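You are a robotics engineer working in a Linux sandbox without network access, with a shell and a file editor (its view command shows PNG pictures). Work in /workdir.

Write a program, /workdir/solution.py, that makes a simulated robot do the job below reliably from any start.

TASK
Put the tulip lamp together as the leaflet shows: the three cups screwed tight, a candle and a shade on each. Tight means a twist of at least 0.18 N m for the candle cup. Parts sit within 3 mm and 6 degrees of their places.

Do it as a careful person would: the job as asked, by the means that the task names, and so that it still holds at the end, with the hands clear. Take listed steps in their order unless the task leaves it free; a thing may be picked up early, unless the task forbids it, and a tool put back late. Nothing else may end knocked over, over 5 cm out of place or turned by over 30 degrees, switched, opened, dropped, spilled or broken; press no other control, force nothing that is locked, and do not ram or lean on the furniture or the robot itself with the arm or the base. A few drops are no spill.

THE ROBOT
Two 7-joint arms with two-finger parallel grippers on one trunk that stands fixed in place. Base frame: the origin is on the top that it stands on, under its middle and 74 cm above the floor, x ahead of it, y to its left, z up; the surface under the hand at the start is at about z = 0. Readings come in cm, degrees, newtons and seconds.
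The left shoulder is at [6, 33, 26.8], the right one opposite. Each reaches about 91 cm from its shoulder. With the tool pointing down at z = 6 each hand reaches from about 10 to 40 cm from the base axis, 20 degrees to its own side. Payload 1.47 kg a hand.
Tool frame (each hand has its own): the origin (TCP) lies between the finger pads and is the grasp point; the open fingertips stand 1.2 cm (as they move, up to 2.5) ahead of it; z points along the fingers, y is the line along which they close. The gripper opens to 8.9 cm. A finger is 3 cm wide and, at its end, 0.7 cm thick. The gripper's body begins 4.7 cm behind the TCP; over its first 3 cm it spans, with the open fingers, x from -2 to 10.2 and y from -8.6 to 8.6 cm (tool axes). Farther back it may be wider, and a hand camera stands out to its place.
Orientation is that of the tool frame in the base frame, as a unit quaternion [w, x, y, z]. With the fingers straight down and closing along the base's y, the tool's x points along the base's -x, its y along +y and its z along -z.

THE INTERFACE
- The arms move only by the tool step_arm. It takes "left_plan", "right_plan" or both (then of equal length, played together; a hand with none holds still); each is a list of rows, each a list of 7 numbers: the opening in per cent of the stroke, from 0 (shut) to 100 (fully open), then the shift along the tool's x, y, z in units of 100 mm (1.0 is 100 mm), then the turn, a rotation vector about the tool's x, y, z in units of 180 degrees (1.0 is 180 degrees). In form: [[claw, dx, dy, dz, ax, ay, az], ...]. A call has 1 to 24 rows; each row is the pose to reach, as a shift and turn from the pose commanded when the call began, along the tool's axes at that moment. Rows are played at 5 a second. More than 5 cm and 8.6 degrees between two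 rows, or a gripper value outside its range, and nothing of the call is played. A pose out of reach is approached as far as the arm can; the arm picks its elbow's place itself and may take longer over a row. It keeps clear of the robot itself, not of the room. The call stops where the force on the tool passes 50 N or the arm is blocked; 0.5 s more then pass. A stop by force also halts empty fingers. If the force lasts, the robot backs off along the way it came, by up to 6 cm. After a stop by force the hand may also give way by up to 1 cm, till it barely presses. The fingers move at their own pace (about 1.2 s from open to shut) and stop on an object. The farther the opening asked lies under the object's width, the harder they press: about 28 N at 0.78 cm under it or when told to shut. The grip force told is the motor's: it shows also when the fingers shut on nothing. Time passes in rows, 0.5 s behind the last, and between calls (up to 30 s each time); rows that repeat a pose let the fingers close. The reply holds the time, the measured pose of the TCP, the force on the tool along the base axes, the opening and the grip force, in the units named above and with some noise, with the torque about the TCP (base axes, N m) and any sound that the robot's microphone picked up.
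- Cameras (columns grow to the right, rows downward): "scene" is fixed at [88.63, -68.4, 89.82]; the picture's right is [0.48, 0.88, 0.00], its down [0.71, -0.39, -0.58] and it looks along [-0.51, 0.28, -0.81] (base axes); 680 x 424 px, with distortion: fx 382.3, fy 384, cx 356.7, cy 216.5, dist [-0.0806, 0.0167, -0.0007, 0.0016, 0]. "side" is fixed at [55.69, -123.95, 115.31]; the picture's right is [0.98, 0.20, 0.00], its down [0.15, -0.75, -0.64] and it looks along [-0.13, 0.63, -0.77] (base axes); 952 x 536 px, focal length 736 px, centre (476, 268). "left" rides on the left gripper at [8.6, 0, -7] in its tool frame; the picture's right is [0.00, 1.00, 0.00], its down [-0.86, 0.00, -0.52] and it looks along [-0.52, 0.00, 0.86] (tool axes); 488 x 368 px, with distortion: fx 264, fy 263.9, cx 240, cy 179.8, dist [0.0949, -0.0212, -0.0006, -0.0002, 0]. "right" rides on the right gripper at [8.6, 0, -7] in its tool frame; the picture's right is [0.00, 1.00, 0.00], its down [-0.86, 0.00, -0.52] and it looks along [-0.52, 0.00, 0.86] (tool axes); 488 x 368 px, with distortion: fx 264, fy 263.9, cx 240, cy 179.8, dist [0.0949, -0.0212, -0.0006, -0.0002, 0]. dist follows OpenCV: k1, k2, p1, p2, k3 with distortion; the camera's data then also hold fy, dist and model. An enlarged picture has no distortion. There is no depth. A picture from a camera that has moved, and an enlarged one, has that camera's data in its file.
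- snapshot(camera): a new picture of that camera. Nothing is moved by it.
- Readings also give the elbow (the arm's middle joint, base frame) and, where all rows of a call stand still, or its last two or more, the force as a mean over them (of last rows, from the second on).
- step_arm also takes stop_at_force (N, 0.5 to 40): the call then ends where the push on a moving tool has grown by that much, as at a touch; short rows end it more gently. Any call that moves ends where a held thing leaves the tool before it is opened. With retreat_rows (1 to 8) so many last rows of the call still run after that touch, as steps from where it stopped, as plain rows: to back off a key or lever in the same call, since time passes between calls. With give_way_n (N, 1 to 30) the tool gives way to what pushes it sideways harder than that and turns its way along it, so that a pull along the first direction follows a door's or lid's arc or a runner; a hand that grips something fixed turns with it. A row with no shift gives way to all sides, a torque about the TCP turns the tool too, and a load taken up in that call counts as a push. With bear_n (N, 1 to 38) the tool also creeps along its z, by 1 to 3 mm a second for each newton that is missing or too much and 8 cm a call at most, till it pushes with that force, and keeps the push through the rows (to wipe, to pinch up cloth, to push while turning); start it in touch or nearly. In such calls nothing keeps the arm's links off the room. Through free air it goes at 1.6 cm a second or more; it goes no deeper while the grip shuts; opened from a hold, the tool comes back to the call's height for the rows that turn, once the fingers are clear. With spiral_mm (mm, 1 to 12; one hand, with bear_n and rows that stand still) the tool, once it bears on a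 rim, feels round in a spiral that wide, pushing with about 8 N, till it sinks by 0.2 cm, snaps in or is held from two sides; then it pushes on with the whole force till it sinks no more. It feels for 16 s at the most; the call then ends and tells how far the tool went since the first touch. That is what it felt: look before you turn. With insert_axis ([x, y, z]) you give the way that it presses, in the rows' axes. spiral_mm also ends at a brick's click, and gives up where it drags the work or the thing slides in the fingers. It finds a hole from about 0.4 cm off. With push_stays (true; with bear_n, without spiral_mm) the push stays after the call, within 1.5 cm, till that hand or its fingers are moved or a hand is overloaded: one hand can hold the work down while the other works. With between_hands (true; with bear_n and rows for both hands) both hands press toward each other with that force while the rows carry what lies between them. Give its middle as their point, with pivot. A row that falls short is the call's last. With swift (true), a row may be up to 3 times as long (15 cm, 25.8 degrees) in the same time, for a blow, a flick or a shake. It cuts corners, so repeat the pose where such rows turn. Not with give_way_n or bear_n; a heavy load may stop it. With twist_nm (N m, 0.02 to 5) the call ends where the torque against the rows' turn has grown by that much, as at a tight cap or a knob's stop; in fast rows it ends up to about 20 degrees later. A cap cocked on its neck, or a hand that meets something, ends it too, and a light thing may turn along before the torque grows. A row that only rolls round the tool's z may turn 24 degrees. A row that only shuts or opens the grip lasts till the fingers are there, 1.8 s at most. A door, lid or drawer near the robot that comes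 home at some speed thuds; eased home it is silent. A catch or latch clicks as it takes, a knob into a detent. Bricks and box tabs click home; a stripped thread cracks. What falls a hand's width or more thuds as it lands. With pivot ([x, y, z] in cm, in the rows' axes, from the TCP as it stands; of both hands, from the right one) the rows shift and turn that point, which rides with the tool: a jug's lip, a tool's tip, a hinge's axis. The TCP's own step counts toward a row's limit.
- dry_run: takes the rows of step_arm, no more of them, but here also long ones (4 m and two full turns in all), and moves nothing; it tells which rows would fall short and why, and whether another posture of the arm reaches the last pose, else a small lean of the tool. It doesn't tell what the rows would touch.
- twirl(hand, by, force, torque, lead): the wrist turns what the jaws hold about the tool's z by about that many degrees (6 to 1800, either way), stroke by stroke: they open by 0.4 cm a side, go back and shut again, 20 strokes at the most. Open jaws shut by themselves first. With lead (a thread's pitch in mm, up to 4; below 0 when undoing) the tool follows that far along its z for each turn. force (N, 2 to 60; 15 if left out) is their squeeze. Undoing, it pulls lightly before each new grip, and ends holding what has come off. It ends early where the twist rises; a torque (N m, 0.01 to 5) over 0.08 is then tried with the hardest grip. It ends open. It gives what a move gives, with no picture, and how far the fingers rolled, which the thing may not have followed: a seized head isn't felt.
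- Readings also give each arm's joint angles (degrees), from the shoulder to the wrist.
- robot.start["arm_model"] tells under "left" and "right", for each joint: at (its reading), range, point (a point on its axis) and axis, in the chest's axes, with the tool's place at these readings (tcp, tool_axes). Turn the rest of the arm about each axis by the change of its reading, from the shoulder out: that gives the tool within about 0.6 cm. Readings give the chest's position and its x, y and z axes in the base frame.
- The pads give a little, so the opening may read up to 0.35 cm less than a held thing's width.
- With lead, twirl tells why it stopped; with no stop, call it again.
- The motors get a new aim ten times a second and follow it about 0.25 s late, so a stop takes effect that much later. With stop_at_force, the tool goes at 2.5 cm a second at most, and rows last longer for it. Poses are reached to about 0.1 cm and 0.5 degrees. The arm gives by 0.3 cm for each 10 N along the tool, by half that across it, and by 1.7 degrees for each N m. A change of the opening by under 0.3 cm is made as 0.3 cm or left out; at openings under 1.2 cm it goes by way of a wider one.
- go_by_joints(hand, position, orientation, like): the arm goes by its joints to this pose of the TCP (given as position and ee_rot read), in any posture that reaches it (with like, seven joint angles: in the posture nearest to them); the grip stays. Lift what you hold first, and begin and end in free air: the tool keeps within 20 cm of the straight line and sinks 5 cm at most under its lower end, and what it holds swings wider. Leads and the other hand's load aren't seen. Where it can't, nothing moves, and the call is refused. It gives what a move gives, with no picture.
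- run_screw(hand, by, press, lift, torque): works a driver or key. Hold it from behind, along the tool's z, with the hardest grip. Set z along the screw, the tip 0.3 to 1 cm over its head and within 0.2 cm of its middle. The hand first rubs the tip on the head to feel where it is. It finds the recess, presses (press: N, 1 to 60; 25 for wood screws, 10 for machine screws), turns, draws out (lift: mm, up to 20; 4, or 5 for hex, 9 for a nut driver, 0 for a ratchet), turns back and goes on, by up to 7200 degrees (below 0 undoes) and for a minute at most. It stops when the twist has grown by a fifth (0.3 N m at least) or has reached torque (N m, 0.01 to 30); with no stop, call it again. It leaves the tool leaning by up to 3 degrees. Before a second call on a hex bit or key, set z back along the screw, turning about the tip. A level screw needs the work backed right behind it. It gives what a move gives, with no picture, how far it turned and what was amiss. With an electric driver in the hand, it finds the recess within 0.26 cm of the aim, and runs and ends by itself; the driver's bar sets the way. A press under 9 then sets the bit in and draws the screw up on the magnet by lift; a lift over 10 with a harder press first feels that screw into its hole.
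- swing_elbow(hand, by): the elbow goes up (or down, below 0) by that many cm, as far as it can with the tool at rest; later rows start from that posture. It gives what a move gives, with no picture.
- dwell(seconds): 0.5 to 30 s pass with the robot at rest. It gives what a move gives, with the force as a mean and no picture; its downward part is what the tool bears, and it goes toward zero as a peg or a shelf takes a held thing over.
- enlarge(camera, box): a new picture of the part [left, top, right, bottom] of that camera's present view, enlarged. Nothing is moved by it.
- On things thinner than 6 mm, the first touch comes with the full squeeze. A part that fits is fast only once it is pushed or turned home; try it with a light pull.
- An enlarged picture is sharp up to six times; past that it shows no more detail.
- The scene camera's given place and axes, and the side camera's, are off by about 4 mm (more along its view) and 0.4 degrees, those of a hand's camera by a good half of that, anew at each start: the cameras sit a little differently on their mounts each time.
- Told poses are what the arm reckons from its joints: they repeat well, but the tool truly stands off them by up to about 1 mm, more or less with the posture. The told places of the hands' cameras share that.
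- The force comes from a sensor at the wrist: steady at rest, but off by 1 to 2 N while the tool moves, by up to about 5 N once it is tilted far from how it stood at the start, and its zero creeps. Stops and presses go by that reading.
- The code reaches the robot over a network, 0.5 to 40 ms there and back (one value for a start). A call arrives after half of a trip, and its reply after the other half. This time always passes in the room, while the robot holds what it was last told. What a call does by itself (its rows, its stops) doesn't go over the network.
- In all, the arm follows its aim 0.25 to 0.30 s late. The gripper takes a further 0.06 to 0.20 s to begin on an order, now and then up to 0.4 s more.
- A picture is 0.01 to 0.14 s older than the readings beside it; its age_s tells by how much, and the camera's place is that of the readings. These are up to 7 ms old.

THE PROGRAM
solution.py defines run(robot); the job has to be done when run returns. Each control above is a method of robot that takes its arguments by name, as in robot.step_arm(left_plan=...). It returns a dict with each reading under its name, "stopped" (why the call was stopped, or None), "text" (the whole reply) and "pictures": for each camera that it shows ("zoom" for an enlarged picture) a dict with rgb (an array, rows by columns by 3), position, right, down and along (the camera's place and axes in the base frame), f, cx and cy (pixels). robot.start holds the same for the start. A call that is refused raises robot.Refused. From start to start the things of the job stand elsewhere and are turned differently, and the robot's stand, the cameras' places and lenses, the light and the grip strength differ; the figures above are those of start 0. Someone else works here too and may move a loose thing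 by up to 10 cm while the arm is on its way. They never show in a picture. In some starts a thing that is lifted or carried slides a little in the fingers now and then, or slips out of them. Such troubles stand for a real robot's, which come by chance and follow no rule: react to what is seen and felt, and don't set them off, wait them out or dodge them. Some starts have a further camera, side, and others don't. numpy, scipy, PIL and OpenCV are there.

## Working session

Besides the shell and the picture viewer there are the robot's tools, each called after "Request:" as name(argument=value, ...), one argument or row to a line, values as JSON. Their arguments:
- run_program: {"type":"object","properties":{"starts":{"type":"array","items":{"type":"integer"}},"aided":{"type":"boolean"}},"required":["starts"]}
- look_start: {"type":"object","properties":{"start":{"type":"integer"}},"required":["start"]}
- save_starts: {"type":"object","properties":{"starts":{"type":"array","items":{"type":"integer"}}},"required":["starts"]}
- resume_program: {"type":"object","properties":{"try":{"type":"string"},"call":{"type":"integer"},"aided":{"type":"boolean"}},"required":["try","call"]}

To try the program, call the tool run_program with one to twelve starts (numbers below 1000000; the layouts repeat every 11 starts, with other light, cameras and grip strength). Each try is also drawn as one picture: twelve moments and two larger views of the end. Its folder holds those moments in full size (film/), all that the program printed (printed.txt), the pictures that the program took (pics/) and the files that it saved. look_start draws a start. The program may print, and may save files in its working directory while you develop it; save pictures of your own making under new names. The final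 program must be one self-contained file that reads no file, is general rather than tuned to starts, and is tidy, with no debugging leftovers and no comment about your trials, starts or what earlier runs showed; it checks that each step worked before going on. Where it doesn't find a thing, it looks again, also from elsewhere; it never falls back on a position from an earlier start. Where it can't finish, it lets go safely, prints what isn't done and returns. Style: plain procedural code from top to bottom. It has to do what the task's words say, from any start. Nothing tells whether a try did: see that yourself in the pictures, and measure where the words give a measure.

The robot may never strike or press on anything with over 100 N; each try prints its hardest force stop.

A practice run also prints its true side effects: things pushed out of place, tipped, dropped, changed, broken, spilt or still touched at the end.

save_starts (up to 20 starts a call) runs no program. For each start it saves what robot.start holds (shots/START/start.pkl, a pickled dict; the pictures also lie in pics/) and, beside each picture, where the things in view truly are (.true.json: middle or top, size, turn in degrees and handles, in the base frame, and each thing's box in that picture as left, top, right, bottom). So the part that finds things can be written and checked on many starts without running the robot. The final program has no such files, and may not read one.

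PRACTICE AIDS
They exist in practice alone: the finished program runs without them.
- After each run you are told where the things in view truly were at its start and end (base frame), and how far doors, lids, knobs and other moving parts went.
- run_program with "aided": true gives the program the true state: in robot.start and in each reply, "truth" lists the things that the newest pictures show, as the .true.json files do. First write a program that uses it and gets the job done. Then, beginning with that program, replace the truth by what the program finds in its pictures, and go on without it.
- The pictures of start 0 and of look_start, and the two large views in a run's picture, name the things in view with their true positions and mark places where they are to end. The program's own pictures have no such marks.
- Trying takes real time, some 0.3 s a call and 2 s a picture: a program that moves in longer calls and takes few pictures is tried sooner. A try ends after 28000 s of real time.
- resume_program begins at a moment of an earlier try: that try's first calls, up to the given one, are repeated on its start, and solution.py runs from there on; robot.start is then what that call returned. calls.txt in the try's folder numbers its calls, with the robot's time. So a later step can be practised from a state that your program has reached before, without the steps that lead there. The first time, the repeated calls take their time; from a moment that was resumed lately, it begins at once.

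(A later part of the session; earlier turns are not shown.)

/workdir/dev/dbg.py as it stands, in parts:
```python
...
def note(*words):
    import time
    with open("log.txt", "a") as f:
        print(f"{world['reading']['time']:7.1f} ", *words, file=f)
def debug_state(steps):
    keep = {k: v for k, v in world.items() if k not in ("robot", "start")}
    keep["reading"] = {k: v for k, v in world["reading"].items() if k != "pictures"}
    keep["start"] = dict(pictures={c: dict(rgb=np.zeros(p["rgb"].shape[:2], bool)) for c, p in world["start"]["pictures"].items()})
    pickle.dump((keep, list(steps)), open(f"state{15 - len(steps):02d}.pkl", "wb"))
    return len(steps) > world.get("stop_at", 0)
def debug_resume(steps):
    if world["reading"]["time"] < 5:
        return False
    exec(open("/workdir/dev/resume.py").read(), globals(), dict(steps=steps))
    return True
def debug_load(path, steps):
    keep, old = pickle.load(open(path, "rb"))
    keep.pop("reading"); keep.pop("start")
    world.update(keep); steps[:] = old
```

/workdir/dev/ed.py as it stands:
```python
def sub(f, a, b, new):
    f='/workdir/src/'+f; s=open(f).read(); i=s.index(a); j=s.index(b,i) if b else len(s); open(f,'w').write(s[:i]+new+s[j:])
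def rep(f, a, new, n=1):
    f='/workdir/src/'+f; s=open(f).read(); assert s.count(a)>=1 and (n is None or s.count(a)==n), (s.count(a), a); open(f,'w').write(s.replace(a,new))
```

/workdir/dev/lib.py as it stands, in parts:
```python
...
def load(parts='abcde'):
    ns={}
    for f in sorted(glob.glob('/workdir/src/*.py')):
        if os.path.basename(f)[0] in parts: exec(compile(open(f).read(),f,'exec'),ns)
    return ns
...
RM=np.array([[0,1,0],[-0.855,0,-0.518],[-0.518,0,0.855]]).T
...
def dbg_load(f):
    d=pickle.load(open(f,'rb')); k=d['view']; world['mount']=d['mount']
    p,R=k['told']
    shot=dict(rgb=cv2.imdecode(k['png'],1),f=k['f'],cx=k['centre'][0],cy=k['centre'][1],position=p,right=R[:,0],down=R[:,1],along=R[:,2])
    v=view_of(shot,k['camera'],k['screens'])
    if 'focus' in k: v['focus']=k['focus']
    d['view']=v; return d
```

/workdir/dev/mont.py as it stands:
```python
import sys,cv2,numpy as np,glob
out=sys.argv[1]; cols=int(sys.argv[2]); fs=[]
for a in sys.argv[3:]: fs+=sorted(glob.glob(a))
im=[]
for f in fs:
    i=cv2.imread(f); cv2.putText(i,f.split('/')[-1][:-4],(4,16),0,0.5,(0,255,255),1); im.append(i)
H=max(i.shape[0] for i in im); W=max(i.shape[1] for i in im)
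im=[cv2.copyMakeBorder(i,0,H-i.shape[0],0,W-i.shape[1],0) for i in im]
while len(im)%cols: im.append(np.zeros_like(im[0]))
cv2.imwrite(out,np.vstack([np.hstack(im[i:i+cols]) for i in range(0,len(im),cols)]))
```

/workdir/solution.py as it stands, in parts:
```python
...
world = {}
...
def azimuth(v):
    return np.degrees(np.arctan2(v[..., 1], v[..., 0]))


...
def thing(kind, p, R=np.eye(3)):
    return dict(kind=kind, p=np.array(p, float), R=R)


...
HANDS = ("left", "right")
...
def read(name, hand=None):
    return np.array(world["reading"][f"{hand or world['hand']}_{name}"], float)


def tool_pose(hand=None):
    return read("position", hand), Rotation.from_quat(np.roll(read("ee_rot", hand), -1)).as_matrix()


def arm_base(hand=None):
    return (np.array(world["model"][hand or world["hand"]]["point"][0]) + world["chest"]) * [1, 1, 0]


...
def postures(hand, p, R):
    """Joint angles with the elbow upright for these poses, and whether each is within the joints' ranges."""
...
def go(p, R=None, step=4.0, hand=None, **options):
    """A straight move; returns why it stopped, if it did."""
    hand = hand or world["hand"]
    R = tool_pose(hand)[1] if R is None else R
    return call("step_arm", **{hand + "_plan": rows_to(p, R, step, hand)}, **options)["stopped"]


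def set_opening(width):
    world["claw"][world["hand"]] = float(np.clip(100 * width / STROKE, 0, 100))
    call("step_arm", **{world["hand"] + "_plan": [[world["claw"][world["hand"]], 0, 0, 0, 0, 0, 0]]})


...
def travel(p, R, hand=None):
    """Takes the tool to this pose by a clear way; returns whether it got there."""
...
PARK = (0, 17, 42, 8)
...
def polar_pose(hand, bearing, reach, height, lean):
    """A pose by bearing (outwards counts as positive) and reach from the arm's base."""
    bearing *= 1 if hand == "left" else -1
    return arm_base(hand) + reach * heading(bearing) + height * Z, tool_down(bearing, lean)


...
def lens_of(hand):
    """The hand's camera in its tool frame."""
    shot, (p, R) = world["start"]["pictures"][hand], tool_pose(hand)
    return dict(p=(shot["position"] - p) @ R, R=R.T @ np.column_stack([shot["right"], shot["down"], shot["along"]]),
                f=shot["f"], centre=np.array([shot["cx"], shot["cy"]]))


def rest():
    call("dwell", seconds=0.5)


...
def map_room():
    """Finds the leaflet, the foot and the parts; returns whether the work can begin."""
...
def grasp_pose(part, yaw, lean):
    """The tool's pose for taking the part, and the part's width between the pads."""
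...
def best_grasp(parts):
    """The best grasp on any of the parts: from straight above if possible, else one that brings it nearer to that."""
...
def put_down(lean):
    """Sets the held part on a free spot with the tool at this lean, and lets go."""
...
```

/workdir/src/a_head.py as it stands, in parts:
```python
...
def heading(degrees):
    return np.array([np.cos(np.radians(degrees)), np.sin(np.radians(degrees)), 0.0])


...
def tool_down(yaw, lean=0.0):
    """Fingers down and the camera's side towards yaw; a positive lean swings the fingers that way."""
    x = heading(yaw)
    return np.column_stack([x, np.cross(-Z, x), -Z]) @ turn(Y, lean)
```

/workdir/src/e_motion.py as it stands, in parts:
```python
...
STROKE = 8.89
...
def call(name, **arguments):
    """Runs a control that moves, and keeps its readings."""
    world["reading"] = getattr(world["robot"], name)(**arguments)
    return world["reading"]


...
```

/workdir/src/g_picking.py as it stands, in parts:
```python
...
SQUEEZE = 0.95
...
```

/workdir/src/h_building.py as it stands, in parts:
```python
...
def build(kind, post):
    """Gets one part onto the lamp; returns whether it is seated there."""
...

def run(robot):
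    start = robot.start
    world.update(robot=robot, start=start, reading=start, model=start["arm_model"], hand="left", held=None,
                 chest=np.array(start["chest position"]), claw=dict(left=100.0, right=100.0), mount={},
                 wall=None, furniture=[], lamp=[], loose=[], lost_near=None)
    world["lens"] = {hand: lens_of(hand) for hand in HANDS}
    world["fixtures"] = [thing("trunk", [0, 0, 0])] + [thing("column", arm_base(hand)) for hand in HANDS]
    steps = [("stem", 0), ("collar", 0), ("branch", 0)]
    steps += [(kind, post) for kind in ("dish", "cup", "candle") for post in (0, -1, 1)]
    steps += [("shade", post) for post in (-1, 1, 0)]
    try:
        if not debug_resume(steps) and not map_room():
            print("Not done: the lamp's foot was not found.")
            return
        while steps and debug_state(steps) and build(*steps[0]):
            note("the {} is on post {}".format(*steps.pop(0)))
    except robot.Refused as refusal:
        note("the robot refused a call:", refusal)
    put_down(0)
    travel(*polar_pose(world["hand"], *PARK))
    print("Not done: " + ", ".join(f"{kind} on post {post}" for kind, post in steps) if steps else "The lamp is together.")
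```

```bash
cd /workdir/dev; cat > t3.py <<'EOF'
from ed import *
sub('h_building.py','def run(robot):',None,'''def assemble(steps):
    """Works through the steps, striking off each one that is done."""
    while steps and debug_state(steps) and build(*steps[0]):
        note("the {} is on post {}".format(*steps.pop(0)))


def run(robot):
    start = robot.start
    world.update(robot=robot, start=start, reading=start, model=start["arm_model"], hand="left", held=None,
                 chest=np.array(start["chest position"]), claw=dict(left=100.0, right=100.0), mount={},
                 wall=None, furniture=[], lamp=[], loose=[], lost_near=None)
    world["lens"] = {hand: lens_of(hand) for hand in HANDS}
    world["fixtures"] = [thing("trunk", [0, 0, 0])] + [thing("column", arm_base(hand)) for hand in HANDS]
    steps = [("stem", 0), ("collar", 0), ("branch", 0)]
    steps += [(kind, post) for kind in ("dish", "cup", "candle") for post in (0, -1, 1)]
    steps += [("shade", post) for post in (-1, 1, 0)]
    try:
        if not map_room():
            print("Not done: the lamp's foot was not found.")
            return
        assemble(steps)
    except robot.Refused as refusal:
        note("the robot refused a call:", refusal)
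    put_down(0)
    travel(*polar_pose(world["hand"], *PARK))
    print("Not done: " + ", ".join(f"{kind} on post {post}" for kind, post in steps) if steps else "The lamp is together.")
''')
s=open('dbg.py').read()
i=s.index('def debug_resume')
s=s[:i]+'''def debug_load(path):
    keep, old = pickle.load(open(path, "rb"))
    keep.pop("reading")
    world.update(keep)
    return old
_run = run
def run(robot):
    if robot.start["time"] < 5:
        return _run(robot)
    world.update(robot=robot, reading=robot.start)
    exec(RESUME, dict(globals(), robot=robot))
'''
open('dbg.py','w').write(s)
EOF
python t3.py
cat > build.sh <<'EOF'
cd /workdir; (for f in src/*.py; do cat $f; echo; echo; done; cat dev/dbg.py; echo "RESUME = r'''"; cat dev/resume.py; echo "'''") > solution.py; python -c "import solution"; wc -l solution.py
EOF
cat > resume.py <<'EOF'
steps = debug_load("/workdir/runs/015_start11/state01.pkl")
part = [t for t in world["loose"] if t["kind"] == "collar"][0]
g = best_grasp([part])
set_opening(g["opening"])
travel(g["p"] - g["back"] * g["R"][:, 2], g["R"]); rest()
def dry(p, R):
    start, axes = tool_pose()
    row = [50.0] + [float(v) for v in np.r_[(p - start) @ axes / 10, Rotation.from_matrix(axes.T @ R).as_rotvec() / np.pi]]
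    return robot.dry_run(right_plan=[row])
r = dry(g["p"], g["R"]); print({k: v for k, v in r.items() if k not in ("pictures",)})
for lean in (-25, -35, -45, -55):
    for dy in (-30, 0, 30):
        yaw = azimuth(part["p"] - arm_base()) + dy
        p, R, w = grasp_pose(part, yaw, lean)
        q, ok = postures("right", p, R)
        print(lean, dy, q.round(0), dry(p, R)["text"][:400])
go(g["p"] - (g["back"] - 1) * g["R"][:, 2], g["R"])
print(go(g["p"], g["R"], 0.5, stop_at_force=6)); print(world["reading"]["text"]); print(g["p"])
robot.snapshot(camera="scene"); robot.enlarge(camera="scene", box=[150, 80, 400, 300])
EOF
sh build.sh
```

```text
1764 solution.py
```

Request:
resume_program(
  try="015_start11",
  call=126,
)

```text
start 11: the program ran to its end; ended at 138 s after 21 calls; force stops 0; side effects: none; picture: runs/016_start11/film.png
truly, at the start (base frame, cm): red stem middle [79.9, -43.1, 2.6], turned -57.0 degrees; brass collar middle [13.9, -28.2, 0.6], turned 6.0 degrees; brass branch middle [44.7, -21.7, 1.7], turned -52.0 degrees; drip dish middle [28.2, -48.0, 0.6], turned 164.0 degrees; white candle middle [29.4, -16.7, 3.5], turned 156.0 degrees; tulip shade middle [70.6, -41.3, 4.3], turned -55.0 degrees; drip dish middle [24.3, -12.4, 0.6], turned 72.0 degrees; white candle middle [51.0, -18.7, 3.5], turned 18.0 degrees; tulip shade middle [54.0, -34.0, 4.3], turned -51.0 degrees; drip dish middle [6.5, -13.6, 0.6], turned 19.0 degrees; white candle middle [59.2, -27.4, 3.5], turned 82.0 degrees; tulip shade middle [63.2, -54.0, 4.3], turned 163.0 degrees; candle cup middle [23.8, -34.3, 1.8], turned 100.0 degrees; candle cup middle [27.9, -1.9, 1.8], turned 90.0 degrees; candle cup middle [13.4, 4.0, 1.8], turned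 -90.0 degrees; lamp leaflet middle [62.4, -9.3, 13.3], turned -50.0 degrees
truly, at the end (base frame, cm): red stem middle [35.6, -28.0, 4.6], turned -122.0 degrees; brass collar middle [13.9, -28.2, 0.6], turned 6.0 degrees; brass branch middle [44.7, -21.7, 1.7], turned -52.0 degrees; drip dish middle [28.2, -48.0, 0.6], turned 164.0 degrees; white candle middle [29.4, -16.7, 3.5], turned 156.0 degrees; tulip shade middle [66.4, -45.9, 4.3], turned -56.0 degrees; drip dish middle [24.3, -12.4, 0.6], turned 72.0 degrees; white candle middle [51.0, -18.7, 3.5], turned 18.0 degrees; tulip shade middle [54.0, -34.0, 4.3], turned -51.0 degrees; drip dish middle [6.5, -13.6, 0.6], turned 19.0 degrees; white candle middle [59.2, -27.4, 3.5], turned 82.0 degrees; tulip shade middle [63.2, -54.0, 4.3], turned 163.0 degrees; candle cup middle [23.8, -34.3, 1.8], turned 100.0 degrees; candle cup middle [27.9, -1.9, 1.8], turned 90.0 degrees; candle cup middle [13.4, 4.0, 1.8], turned -90.0 degrees; lamp foot middle [35.6, -28.1, 6.7], turned -45.0 degrees
1 (row 1: the arm would meet the robot's body; short by 2.9 cm and 12.0 degrees; no clear posture reaches the last pose from here)
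-45 -30 [[ 13.  -3.   0. 167.   9.  62.   4.]] right hand would fall short: row 1 (row 1: the arm would meet the robot's body; short by 3.4 cm and 15.0 degrees; no clear posture reaches the last pose from here)
-45 0 [[ 32.  -2.   0. 165.   0.  62.   0.]] right hand would fall short: row 1 (row 1: the arm would meet the robot's body; short by 1.7 cm and 2.0 degrees; no clear posture reaches the last pose from here; it does with the tool turned by [8.0, -13.0, 0.0] degrees about the base axes)
-45 30 [[ 50.  -3.   0. 167.  -9.  62.  -4.]] right hand would fall short: row 1 (row 1: the arm would meet the robot's body; short by 2.6 cm and 12.0 degrees; no clear posture reaches the last pose from here)
-55 -30 [[ 12.   9.   0. 158.   9.  68.   2.]] right hand would fall short: row 1 (row 1: the arm would meet the robot's body; short by 3.2 cm and 16.0 degrees; no clear posture reaches the last pose from here)
-55 0 [[ 32.  10.   0. 157.   0.  68.   0.]] right hand would fall short: row 1 (row 1: the arm would meet the robot's body; short by 1.4 cm and 4.0 degrees; no clear posture reaches the last pose from here; it does with the tool turned by [11.0, -6.0, -9.0] degrees about the base axes)
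-55 30 [[ 52.   9.   0. 158.  -9.  68.  -2.]] right hand would fall short: row 1 (row 1: the arm would meet the robot's body; short by 2.4 cm and 12.0 degrees; no clear posture reaches the last pose from here)
None
time: 137.5
left_position: [23.01, 32.98, 41.98]
left_ee_rot: [-0.003, 0.998, 0.0, 0.07]
left_wrist_force: [-0.2, -0.2, -0.1]
left_wrist_torque: [0.03, -0.03, 0.01]
left_opening: 8.88
left_finger_force: 0.1
left_joint angles: [-0.1, -60.9, 0.2, 129.5, -0.1, 103.3, 0.0]
left_elbow: [-16.98, 32.9, 45.71]
right_position: [14.85, -27.48, 4.73]
right_ee_rot: [0.081, 0.917, 0.262, -0.29]
right_wrist_force: [0.1, -0.4, 0.0]
right_wrist_torque: [0.05, 0.0, -0.03]
right_opening: 5.4
right_finger_force: 0.0
right_joint angles: [29.8, -18.1, 2.2, 171.1, 0.9, 62.1, -0.8]
right_elbow: [2.27, -34.9, 56.31]
right hand out of reach, approached as far as the arm can: row 10 (row 10: the arm would meet the robot's body; short by 0.6 cm and 0.0 degrees)
right joints allow a turn about the tool's z of: [0.0, -10.0]
chest position: [0.01, 0.01, 26.8]
chest axes: [[1.0, 0.0, 0.0], [0.0, 1.0, 0.0], [0.0, 0.0, 1.0]]
[ 13.90482897 -28.12592053   3.08033022]
```

```bash
cd /workdir; head -12 runs/016_start11/printed.txt | cut -c1-420; ls runs/016_start11/pics
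```

```text
{'stopped': None, 'text': "right hand would fall short: row 1 (row 1: the arm would meet the robot's body; short by 2.0 cm and 0.0 degrees; no clear posture reaches the last pose from here; it does with the tool turned by [-21.0, -13.0, 17.0] degrees about the base axes)", 'right hand would fall short': "row 1 (row 1: the arm would meet the robot's body; short by 2.0 cm and 0.0 degrees; no clear posture reaches the l
-25 -30 [[ 18. -35.   0. 184.   8.  56.  10.]] right hand would fall short: row 1 (row 1: the arm would meet the robot's body; short by 3.7 cm and 16.0 degrees; no clear posture reaches the last pose from here)
-25 0 [[ 32. -33.   0. 183.   0.  55.   0.]] right hand would fall short: row 1 (row 1: the arm would meet the robot's body; short by 2.3 cm and 3.0 degrees; no clear posture reaches the last pose from here)
-25 30 [[ 46. -35.   0. 184.  -8.  56. -10.]] right hand would fall short: row 1 (row 1: the arm would meet the robot's body; short by 2.9 cm and 13.0 degrees; no clear posture reaches the last pose from here)
-35 -30 [[ 15. -17.   0. 175.   9.  57.   6.]] right hand would fall short: row 1 (row 1: the arm would meet the robot's body; short by 3.5 cm and 16.0 degrees; no clear posture reaches the last pose from here)
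-35 0 [[ 32. -16.   0. 174.   0.  57.   0.]] right hand would fall short: row 1 (row 1: the arm would meet the robot's body; short by 2.0 cm and 0.0 degrees; no clear posture reaches the last pose from here; it does with the tool turned by [-21.0, -13.0, 17.0] degrees about the base axes)
-35 30 [[ 48. -17.   0. 175.  -9.  57.  -6.]] right hand would fall short: row 1 (row 1: the arm would meet the robot's body; short by 2.9 cm and 12.0 degrees; no clear posture reaches the last pose from here)
-45 -30 [[ 13.  -3.   0. 167.   9.  62.   4.]] right hand would fall short: row 1 (row 1: the arm would meet the robot's body; short by 3.4 cm and 15.0 degrees; no clear posture reaches the last pose from here)
-45 0 [[ 32.  -2.   0. 165.   0.  62.   0.]] right hand would fall short: row 1 (row 1: the arm would meet the robot's body; short by 1.7 cm and 2.0 degrees; no clear posture reaches the last pose from here; it does with the tool turned by [8.0, -13.0, 0.0] degrees about the base axes)
-45 30 [[ 50.  -3.   0. 167.  -9.  62.  -4.]] right hand would fall short: row 1 (row 1: the arm would meet the robot's body; short by 2.6 cm and 12.0 degrees; no clear posture reaches the last pose from here)
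-55 -30 [[ 12.   9.   0. 158.   9.  68.   2.]] right hand would fall short: row 1 (row 1: the arm would meet the robot's body; short by 3.2 cm and 16.0 degrees; no clear posture reaches the last pose from here)
-55 0 [[ 32.  10.   0. 157.   0.  68.   0.]] right hand would fall short: row 1 (row 1: the arm would meet the robot's body; short by 1.4 cm and 4.0 degrees; no clear posture reaches the last pose from here; it does with the tool turned by [11.0, -6.0, -9.0] degrees about the base axes)
145_zoom.json
145_zoom.png
166_scene.json
166_scene.png
167_zoom.json
167_zoom.png
```

```bash
cd /workdir; python dev/mont.py pics/e.png 2 runs/016_start11/pics/167_zoom.png runs/016_start11/pics/145_zoom.png; python - <<'EOF'
import cv2
i=cv2.imread('pics/e.png'); cv2.imwrite('pics/e.png',cv2.resize(i,None,fx=1.1,fy=1.1))
EOF
```

```text
(no output)
```

View /workdir/pics/e.png

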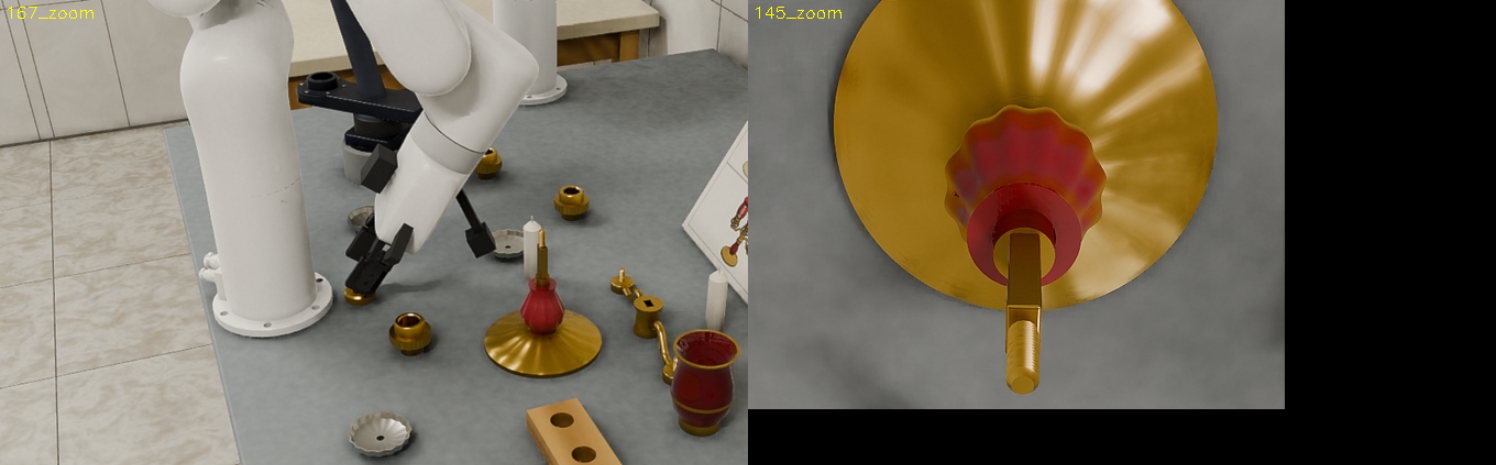

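```bash
cd /workdir/dev; cat > resume.py <<'EOF'
import re, time
steps = debug_load("/workdir/runs/015_start11/state01.pkl")
part = [t for t in world["loose"] if t["kind"] == "collar"][0]
base = arm_base(); b = azimuth(part["p"] - base)
set_opening(4.5)
def dry(poses, hand="right", claw=50.0):
    start, axes = tool_pose(hand)
    rows = [[claw] + [float(v) for v in np.r_[(p - start) @ axes / 10, Rotation.from_matrix(axes.T @ R).as_rotvec() / np.pi]] for p, R in poses]
    t = robot.dry_run(**{hand + "_plan": rows})["text"]
    return t.replace("right hand would fall short:", "").replace("left hand would fall short:", "").replace("the arm would meet the robot's body", "BODY")[:230]
t0 = time.time()
travel(base + 20 * heading(b) + 16 * Z, tool_down(b, -35)); rest()
for lean in (-15, -25, -35, -45, -55, -65, -75):
    for z in (3, 6):
        R = tool_down(b, lean)
        print("R", lean, z, dry([(base + 22 * heading(b) + z * Z, R), (base + 6 * heading(b) + z * Z, R)]))
R = tool_down(b, -55)
print("claw 0", dry([(base + 22 * heading(b) + 3 * Z, R), (base + 6 * heading(b) + 3 * Z, R)], claw=0.0))
print("claw 100", dry([(base + 22 * heading(b) + 3 * Z, R), (base + 6 * heading(b) + 3 * Z, R)], claw=100.0))
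print(time.time() - t0)
travel(*polar_pose("right", 70, 22, 42, 8))
world["hand"] = "left"; set_opening(4.5)
for yaw in (b + 180, b):
  if travel(base + 22 * heading(b) + 24 * Z, tool_down(yaw, 0)):
    rest()
    for lean in (0, 10, 15, 20, 30, 40):
        R = tool_down(yaw, lean if yaw != b else -lean)
        print("L", round(yaw), lean, dry([(base + 22 * heading(b) + 3 * Z, R), (base + 6 * heading(b) + 3 * Z, R)], "left"))
EOF
sh build.sh
```

```text
1773 solution.py
```

Request:
resume_program(
  try="015_start11",
  call=126,
)

```text
start 11: the program ran to its end; ended at 145 s after 32 calls; force stops 0; side effects: none; picture: runs/017_start11/film.png
truly, at the start (base frame, cm): red stem middle [79.9, -43.1, 2.6], turned -57.0 degrees; brass collar middle [13.9, -28.2, 0.6], turned 6.0 degrees; brass branch middle [44.7, -21.7, 1.7], turned -52.0 degrees; drip dish middle [28.2, -48.0, 0.6], turned 164.0 degrees; white candle middle [29.4, -16.7, 3.5], turned 156.0 degrees; tulip shade middle [70.6, -41.3, 4.3], turned -55.0 degrees; drip dish middle [24.3, -12.4, 0.6], turned 72.0 degrees; white candle middle [51.0, -18.7, 3.5], turned 18.0 degrees; tulip shade middle [54.0, -34.0, 4.3], turned -51.0 degrees; drip dish middle [6.5, -13.6, 0.6], turned 19.0 degrees; white candle middle [59.2, -27.4, 3.5], turned 82.0 degrees; tulip shade middle [63.2, -54.0, 4.3], turned 163.0 degrees; candle cup middle [23.8, -34.3, 1.8], turned 100.0 degrees; candle cup middle [27.9, -1.9, 1.8], turned 90.0 degrees; candle cup middle [13.4, 4.0, 1.8], turned -90.0 degrees; lamp leaflet middle [62.4, -9.3, 13.3], turned -50.0 degrees
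truly, at the end (base frame, cm): red stem middle [35.6, -28.0, 4.6], turned -122.0 degrees; brass collar middle [13.9, -28.2, 0.6], turned 6.0 degrees; brass branch middle [44.7, -21.7, 1.7], turned -52.0 degrees; drip dish middle [28.2, -48.0, 0.6], turned 164.0 degrees; white candle middle [29.4, -16.7, 3.5], turned 156.0 degrees; tulip shade middle [66.4, -45.9, 4.3], turned -56.0 degrees; drip dish middle [24.3, -12.4, 0.6], turned 72.0 degrees; white candle middle [51.0, -18.7, 3.5], turned 18.0 degrees; tulip shade middle [54.0, -34.0, 4.3], turned -51.0 degrees; drip dish middle [6.5, -13.6, 0.6], turned 19.0 degrees; white candle middle [59.2, -27.4, 3.5], turned 82.0 degrees; tulip shade middle [63.2, -54.0, 4.3], turned 163.0 degrees; candle cup middle [23.8, -34.3, 1.8], turned 100.0 degrees; candle cup middle [27.9, -1.9, 1.8], turned 90.0 degrees; candle cup middle [13.4, 4.0, 1.8], turned -90.0 degrees; lamp foot middle [35.6, -28.1, 6.7], turned -45.0 degrees
2: BODY; short by 4.2 cm and 0.0 degrees; no clear posture reaches the last pose from here)
R -25 3  row 2 (row 2: joint 4 at its end (1 is at the shoulder); short by 3.7 cm and 0.0 degrees; no clear posture reaches the last pose from here)
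R -25 6  row 2 (row 2: BODY; short by 4.4 cm and 0.0 degrees; no clear posture reaches the last pose from here)
R -35 3  row 2 (row 2: BODY; short by 3.6 cm and 0.0 degrees; no clear posture reaches the last pose from here)
R -35 6  row 2 (row 2: BODY; short by 4.6 cm and 0.0 degrees; no clear posture reaches the last pose from here)
R -45 3  row 2 (row 2: BODY; short by 3.9 cm and 0.0 degrees; no clear posture reaches the last pose from here)
R -45 6  row 2 (row 2: BODY; short by 4.7 cm and 0.0 degrees; no clear posture reaches the last pose from here)
R -55 3  row 2 (row 2: BODY; short by 4.2 cm and 0.0 degrees; no clear posture reaches the last pose from here)
R -55 6  row 2 (row 2: BODY; short by 4.9 cm and 0.0 degrees; no clear posture reaches the last pose from here)
R -65 3  row 2 (row 2: BODY; short by 4.7 cm and 0.0 degrees; no clear posture reaches the last pose from here)
R -65 6  row 2 (row 2: BODY; short by 4.9 cm and 0.0 degrees; no clear posture reaches the last pose from here)
R -75 3  row 2 (row 2: BODY; short by 4.7 cm and 0.0 degrees; no clear posture reaches the last pose from here)
R -75 6  row 2 (row 2: BODY; short by 4.7 cm and 0.0 degrees; no clear posture reaches the last pose from here)
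claw 0  row 2 (row 2: BODY; short by 4.2 cm and 0.0 degrees; no clear posture reaches the last pose from here)
claw 100  row 2 (row 2: BODY; short by 4.2 cm and 0.0 degrees; no clear posture reaches the last pose from here)
16.574901580810547
L 32 0  row 2 (row 2: the arm would meet the other arm; short by 12.4 cm and 0.0 degrees; no clear posture reaches the last pose from here)
L 32 10  row 2 (row 2: the arm would meet the other arm; short by 8.1 cm and 0.0 degrees; no clear posture reaches the last pose from here)
L 32 15  row 2 (row 2: the arm would meet the other arm; short by 6.0 cm and 0.0 degrees; no clear posture reaches the last pose from here)
L 32 20  row 2 (row 2: the arm would meet the other arm; short by 4.0 cm and 0.0 degrees; no clear posture reaches the last pose from here)
L 32 30  row 2 (row 2: BODY; short by 3.9 cm and 0.0 degrees; no clear posture reaches the last pose from here)
L 32 40  row 2 (row 2: BODY; short by 4.0 cm and 0.0 degrees; no clear posture reaches the last pose from here)
```

```bash
cd /workdir; cat runs/017_start11/printed.txt runs/017_start11/log.txt| cut -c1-260
```

```text
R -15 3  row 2 (row 2: joint 4 at its end (1 is at the shoulder); short by 5.0 cm and 0.0 degrees; no clear posture reaches the last pose from here)
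R -15 6  row 2 (row 2: BODY; short by 4.2 cm and 0.0 degrees; no clear posture reaches the last pose from here)
R -25 3  row 2 (row 2: joint 4 at its end (1 is at the shoulder); short by 3.7 cm and 0.0 degrees; no clear posture reaches the last pose from here)
R -25 6  row 2 (row 2: BODY; short by 4.4 cm and 0.0 degrees; no clear posture reaches the last pose from here)
R -35 3  row 2 (row 2: BODY; short by 3.6 cm and 0.0 degrees; no clear posture reaches the last pose from here)
R -35 6  row 2 (row 2: BODY; short by 4.6 cm and 0.0 degrees; no clear posture reaches the last pose from here)
R -45 3  row 2 (row 2: BODY; short by 3.9 cm and 0.0 degrees; no clear posture reaches the last pose from here)
R -45 6  row 2 (row 2: BODY; short by 4.7 cm and 0.0 degrees; no clear posture reaches the last pose from here)
R -55 3  row 2 (row 2: BODY; short by 4.2 cm and 0.0 degrees; no clear posture reaches the last pose from here)
R -55 6  row 2 (row 2: BODY; short by 4.9 cm and 0.0 degrees; no clear posture reaches the last pose from here)
R -65 3  row 2 (row 2: BODY; short by 4.7 cm and 0.0 degrees; no clear posture reaches the last pose from here)
R -65 6  row 2 (row 2: BODY; short by 4.9 cm and 0.0 degrees; no clear posture reaches the last pose from here)
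R -75 3  row 2 (row 2: BODY; short by 4.7 cm and 0.0 degrees; no clear posture reaches the last pose from here)
R -75 6  row 2 (row 2: BODY; short by 4.7 cm and 0.0 degrees; no clear posture reaches the last pose from here)
claw 0  row 2 (row 2: BODY; short by 4.2 cm and 0.0 degrees; no clear posture reaches the last pose from here)
claw 100  row 2 (row 2: BODY; short by 4.2 cm and 0.0 degrees; no clear posture reaches the last pose from here)
16.574901580810547
L 32 0  row 2 (row 2: the arm would meet the other arm; short by 12.4 cm and 0.0 degrees; no clear posture reaches the last pose from here)
L 32 10  row 2 (row 2: the arm would meet the other arm; short by 8.1 cm and 0.0 degrees; no clear posture reaches the last pose from here)
L 32 15  row 2 (row 2: the arm would meet the other arm; short by 6.0 cm and 0.0 degrees; no clear posture reaches the last pose from here)
L 32 20  row 2 (row 2: the arm would meet the other arm; short by 4.0 cm and 0.0 degrees; no clear posture reaches the last pose from here)
L 32 30  row 2 (row 2: BODY; short by 3.9 cm and 0.0 degrees; no clear posture reaches the last pose from here)
L 32 40  row 2 (row 2: BODY; short by 4.0 cm and 0.0 degrees; no clear posture reaches the last pose from here)
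  140.0  the arm refused a move: it found no way there; nothing moved
```

```bash
cd /workdir; awk '$2>596 && $2<622' runs/015_start18/calls.txt; ls runs/015_start18/state*; cd dev; cat > resume.py <<'EOF'
steps = debug_load("/workdir/runs/015_start18/state08.pkl")
print(steps[0])
hand = "right"; world["claw"][hand] = float(100 * (4.15 - SQUEEZE) / STROKE)
def show(tag):
    r = world["reading"]
    print(tag, r["time"], read("position"), read("wrist_force"), read("wrist_torque"), read("opening"), r["stopped"])
show("start")
p0, R0 = tool_pose()
for i in range(3):
    r = call("step_arm", right_plan=[[world["claw"][hand], 0, 0, 0, 0, 0, 0]] * 8, bear_n=6, give_way_n=2)
    show("bear"); print(np.degrees(Rotation.from_matrix(tool_pose()[1] @ R0.T).as_rotvec()).round(2))
print(r["text"][-700:])
EOF
sh build.sh
```

```text
349 597.4 s go_by_joints
350 598.2 s go_by_joints
351 599.2 s dwell
352 599.2 s enlarge
353 599.5 s enlarge
354 600.8 s step_arm
355 603.5 s step_arm
356 604.9 s step_arm
357 619.2 s step_arm
358 620.8 s step_arm
359 621.7 s step_arm
runs/015_start18/state00.pkl
runs/015_start18/state01.pkl
runs/015_start18/state02.pkl
runs/015_start18/state03.pkl
runs/015_start18/state04.pkl
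runs/015_start18/state05.pkl
runs/015_start18/state06.pkl
runs/015_start18/state07.pkl
runs/015_start18/state08.pkl
1757 solution.py
```

Request:
resume_program(
  try="015_start18",
  call=356,
)

```text
start 18: the program ran to its end; ended at 611 s after 3 calls; force stops 0; side effects: laleh cup1 is still touched; picture: runs/018_start18/film.png
truly, at the start (base frame, cm): red stem middle [62.8, -43.8, 2.6], turned 125.0 degrees; brass collar middle [19.7, 5.8, 0.6], turned 130.0 degrees; brass branch middle [43.5, -19.7, 1.7], turned -32.0 degrees; drip dish middle [25.8, -20.9, 0.6], turned 77.0 degrees; white candle middle [16.3, -23.8, 1.0], turned -57.0 degrees; tulip shade middle [30.9, -41.0, 4.3], turned -117.0 degrees; drip dish middle [13.5, -0.8, 0.6], turned 137.0 degrees; white candle middle [49.2, -54.3, 3.5], turned -3.0 degrees; tulip shade middle [58.3, -32.4, 4.3], turned -61.0 degrees; drip dish middle [18.3, -34.2, 0.6], turned 128.0 degrees; white candle middle [51.0, -39.0, 3.5], turned -110.0 degrees; tulip shade middle [53.9, -63.8, 4.3], turned -107.0 degrees; candle cup middle [33.7, -3.1, 1.8], turned 96.0 degrees; candle cup middle [11.6, 15.3, 1.8], turned -114.0 degrees; candle cup middle [27.2, 4.5, 1.8], turned 74.0 degrees; lamp leaflet middle [53.4, -0.6, 13.3], turned -43.0 degrees
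truly, at the end (base frame, cm): red stem middle [35.6, -28.0, 4.6], turned 98.0 degrees; brass collar middle [35.6, -28.1, 7.8], turned 66.0 degrees; brass branch middle [35.5, -28.1, 10.1], turned -42.0 degrees; drip dish middle [41.9, -33.8, 10.0], turned -87.0 degrees; white candle middle [16.3, -23.8, 1.0], turned -57.0 degrees; tulip shade middle [30.9, -41.0, 4.3], turned -117.0 degrees; drip dish middle [35.6, -28.1, 12.4], turned 140.0 degrees; white candle middle [49.2, -54.3, 3.5], turned -3.0 degrees; tulip shade middle [58.3, -32.4, 4.3], turned -61.0 degrees; drip dish middle [29.1, -22.5, 10.0], turned -104.0 degrees; white candle middle [51.0, -39.0, 3.5], turned -110.0 degrees; tulip shade middle [53.9, -63.8, 4.3], turned -107.0 degrees; candle cup middle [29.2, -22.4, 11.9], turned 143.0 degrees; candle cup middle [41.9, -33.7, 11.6], turned 126.0 degrees; candle cup middle [35.5, -28.1, 14.0], turned -74.0 degrees; lamp foot middle [35.5, -28.1, 6.7], turned -46.0 degrees
('cup', 1)
start 604.9 [ 29.18 -22.45  14.57] [ 1.  -0.2 -1.2] [-0.04 -0.06  0.02] 4.21 stopped in row 4 (right hand): the force on the tool changed by as much as was asked; the commanded pose now lies on the row's line, as far along as the tool got
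bear 607.0 [ 29.19 -22.43  13.88] [-2.2 -1.   5.4] [-0.13  0.03  0.  ] 4.21 None
[-0.07  0.15 -0.11]
bear 609.1 [ 29.18 -22.43  13.87] [ 0.8 -1.   4.2] [-0.16  0.05  0.  ] 4.21 None
[-0.11  0.04 -0.11]
bear 611.3 [ 29.18 -22.43  13.87] [ 0.8 -1.   4.3] [-0.15  0.04  0.  ] 4.21 None
[-0.11  0.04 -0.11]
, -0.38, -0.54]
left_wrist_torque: [0.05, 0.13, 0.01]
left_opening: 8.89
left_finger_force: 0.2
left_joint angles: [-0.2, -60.8, 0.0, 129.4, 0.0, 103.3, -0.1]
left_elbow: [-16.99, 32.91, 45.7]
right_position: [29.18, -22.43, 13.87]
right_ee_rot: [-0.005, 0.344, 0.939, -0.001]
right_wrist_force: [0.8, -1.0, 4.3]
right_mean force: [0.43, -1.25, 5.0]
right_wrist_torque: [-0.15, 0.04, 0.0]
right_opening: 4.21
right_finger_force: 20.0
right_joint angles: [25.6, -38.0, -1.4, 165.1, -0.6, 53.3, -115.0]
right_elbow: [-6.48, -39.09, 53.1]
right joints allow a turn about the tool's z of: [340.0, -110.0]
chest position: [0.01, -0.01, 26.8]
chest axes: [[1.0, 0.0, 0.0], [0.0, 1.0, 0.0], [0.0, 0.0, 1.0]]
```

```bash
cd /workdir/dev; cat > t2.py <<'EOF'
from lib import *
ims=[]
for n in (4,11,12,28,31,40,41,50,51,57,58,66,72,73):
    d=dbg_load(f'/workdir/runs/015_start18/d{n:03d}.pkl'); v=d['view']; p,R=d['tool']; cp,cR=v['told']
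    t=d['things'][0]
    print(n,d['tag'],t['kind'],'cam in tool',((cp-p)@R).round(3),np.degrees(Rotation.from_matrix(RM.T@R.T@cR).as_rotvec()).round(2),'yaw',round(azimuth(R[:,0])),'part',((t['p']-p)@R).round(2),'open',d['opening'])
    if n in (41,51,58,73):
        s=1100/v['f']; M=np.c_[s*np.eye(2),np.array([350,100])-s*v['centre']]
        ims.append(cv2.warpAffine(v['rgb'][:,:,::-1].copy(),M,(700,450)))
g=[cv2.cvtColor(i,cv2.COLOR_BGR2GRAY) for i in ims]
cv2.imwrite('/workdir/pics/e.png',np.hstack([np.dstack([g[0],g[0],g[1]]),np.dstack([g[2],g[2],g[3]])])*1.6)
EOF
python t2.py
```

```text
4 held stem cam in tool [ 8.546  0.122 -7.029] [ 0.18 -0.08 -0.13] yaw -38 part [0.17 0.07 6.8 ] open 2.81
11 confirm collar cam in tool [ 8.439  0.063 -7.05 ] [0.13 0.03 0.09] yaw 26 part [0.03 0.14 2.74] open 5.44
12 held collar cam in tool [ 8.53   0.116 -7.066] [0.14 0.02 0.05] yaw -38 part [0.14 0.08 2.63] open 3.28
28 held dish cam in tool [ 8.458 -0.03  -7.031] [0.11 0.04 0.06] yaw 45 part [ 1.25 -0.05  2.48] open 5.33
31 held dish cam in tool [ 8.522  0.144 -7.062] [ 0.14 -0.08  0.08] yaw -39 part [-0.03  0.09  2.52] open 5.33
40 confirm dish cam in tool [ 8.442e+00  3.000e-03 -7.083e+00] [0.06 0.06 0.17] yaw 55 part [-0.19  0.01  2.38] open 7.49
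41 held dish cam in tool [ 8.572  0.097 -7.052] [ 0.1  -0.02 -0.06] yaw -39 part [0.17 0.06 2.47] open 5.51
50 confirm dish cam in tool [ 8.441 -0.017 -7.037] [ 0.08 -0.02  0.03] yaw 55 part [-0.04  0.04  2.45] open 7.42
51 held dish cam in tool [ 8.583 -0.115 -7.063] [0.02 0.01 0.03] yaw 140 part [ 0.06 -0.15  2.47] open 5.51
57 confirm cup cam in tool [ 8.476 -0.048 -7.104] [ 0.07  0.04 -0.01] yaw 75 part [-0.01 -0.06  3.75] open 6.19
58 held cup cam in tool [ 8.562  0.091 -7.07 ] [ 0.16 -0.07  0.01] yaw -40 part [0.15 0.04 3.73] open 4.21
66 held cup cam in tool [ 8.565  0.077 -7.052] [ 0.19  0.04 -0.06] yaw -40 part [0.17 0.04 3.78] open 4.21
72 confirm cup cam in tool [ 8.471 -0.059 -7.056] [0.09 0.   0.08] yaw 93 part [-0.08  0.    3.84] open 6.23
73 held cup cam in tool [ 8.596 -0.13  -7.056] [-0.06 -0.05 -0.05] yaw 139 part [ 0.06 -0.18  3.77] open 4.21[ WARN:0@0.498] global loadsave.cpp:1063 imwrite_ Unsupported depth image for selected encoder is fallbacked to CV_8U.
```

View /workdir/pics/e.png

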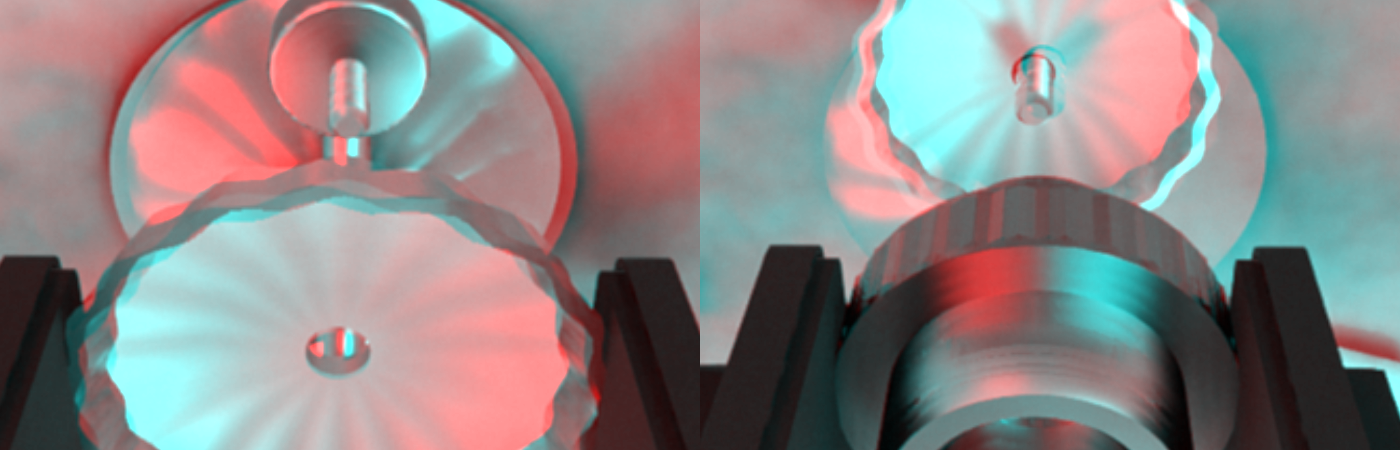

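```bash
cd /workdir/dev; cat > t2.py <<'EOF'
from lib import *
for run in ('015_start18','015_start10','015_start26','015_start11'):
    A=[];B=[];P=[];rot=[]
    for f in sorted(glob.glob(f'/workdir/runs/{run}/d*.pkl')):
        d=pickle.load(open(f,'rb')); p,R=d['tool']; cp,cR=d['view']['told']
        A.append(np.hstack([R,np.eye(3)])); B.append(cp-p); P.append(p); rot.append(np.degrees(Rotation.from_matrix(RM.T@R.T@cR).as_rotvec()))
    A=np.vstack(A);B=np.concatenate(B); x=np.linalg.lstsq(A,B,rcond=None)[0]; r=(B-A@x).reshape(-1,3)
    print(run,'lens',x[:3].round(2),'base offset',x[3:].round(2),'res',r.std(0).round(3),'rot',np.mean(rot,0).round(2),np.std(rot,0).round(2))
    P=np.array(P); G=np.c_[P/30,np.ones(len(P))]; c=np.linalg.lstsq(G,r,rcond=None)[0]; print('   after linear in p',(r-G@c).std(0).round(3))
print(json.load(open('/workdir/runs/015_start18/pics/089_zoom.json')))
EOF
python t2.py
```

```text
015_start18 lens [ 8.57 -0.   -7.05] base offset [-0.08 -0.08  0.01] res [0.02  0.014 0.018] rot [ 0.1  -0.    0.04] [0.08 0.05 0.07]
   after linear in p [0.019 0.013 0.018]
015_start10 lens [ 8.56 -0.   -7.03] base offset [-0.07 -0.02 -0.07] res [0.017 0.015 0.016] rot [ 0.09 -0.02  0.04] [0.06 0.05 0.05]
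   after linear in p [0.017 0.015 0.015]
015_start26 lens [ 8.56  0.   -7.02] base offset [-0.05  0.04 -0.05] res [0.017 0.016 0.017] rot [ 0.1   0.07 -0.05] [0.06 0.08 0.07]
   after linear in p [0.016 0.015 0.017]
015_start11 lens [ 8.56  0.   -7.03] base offset [-0.08  0.1   0.04] res [0.02  0.015 0.011] rot [0.13 0.   0.06] [0.07 0.06 0.04]
   after linear in p [0.017 0.015 0.01 ]Traceback (most recent call last):
  File "/workdir/dev/t2.py", line 10, in <module>
    print(json.load(open('/workdir/runs/015_start18/pics/089_zoom.json')))
                    ~~~~^^^^^^^^^^^^^^^^^^^^^^^^^^^^^^^^^^^^^^^^^^^^^^^^
FileNotFoundError: [Errno 2] No such file or directory: '/workdir/runs/015_start18/pics/089_zoom.json'
```

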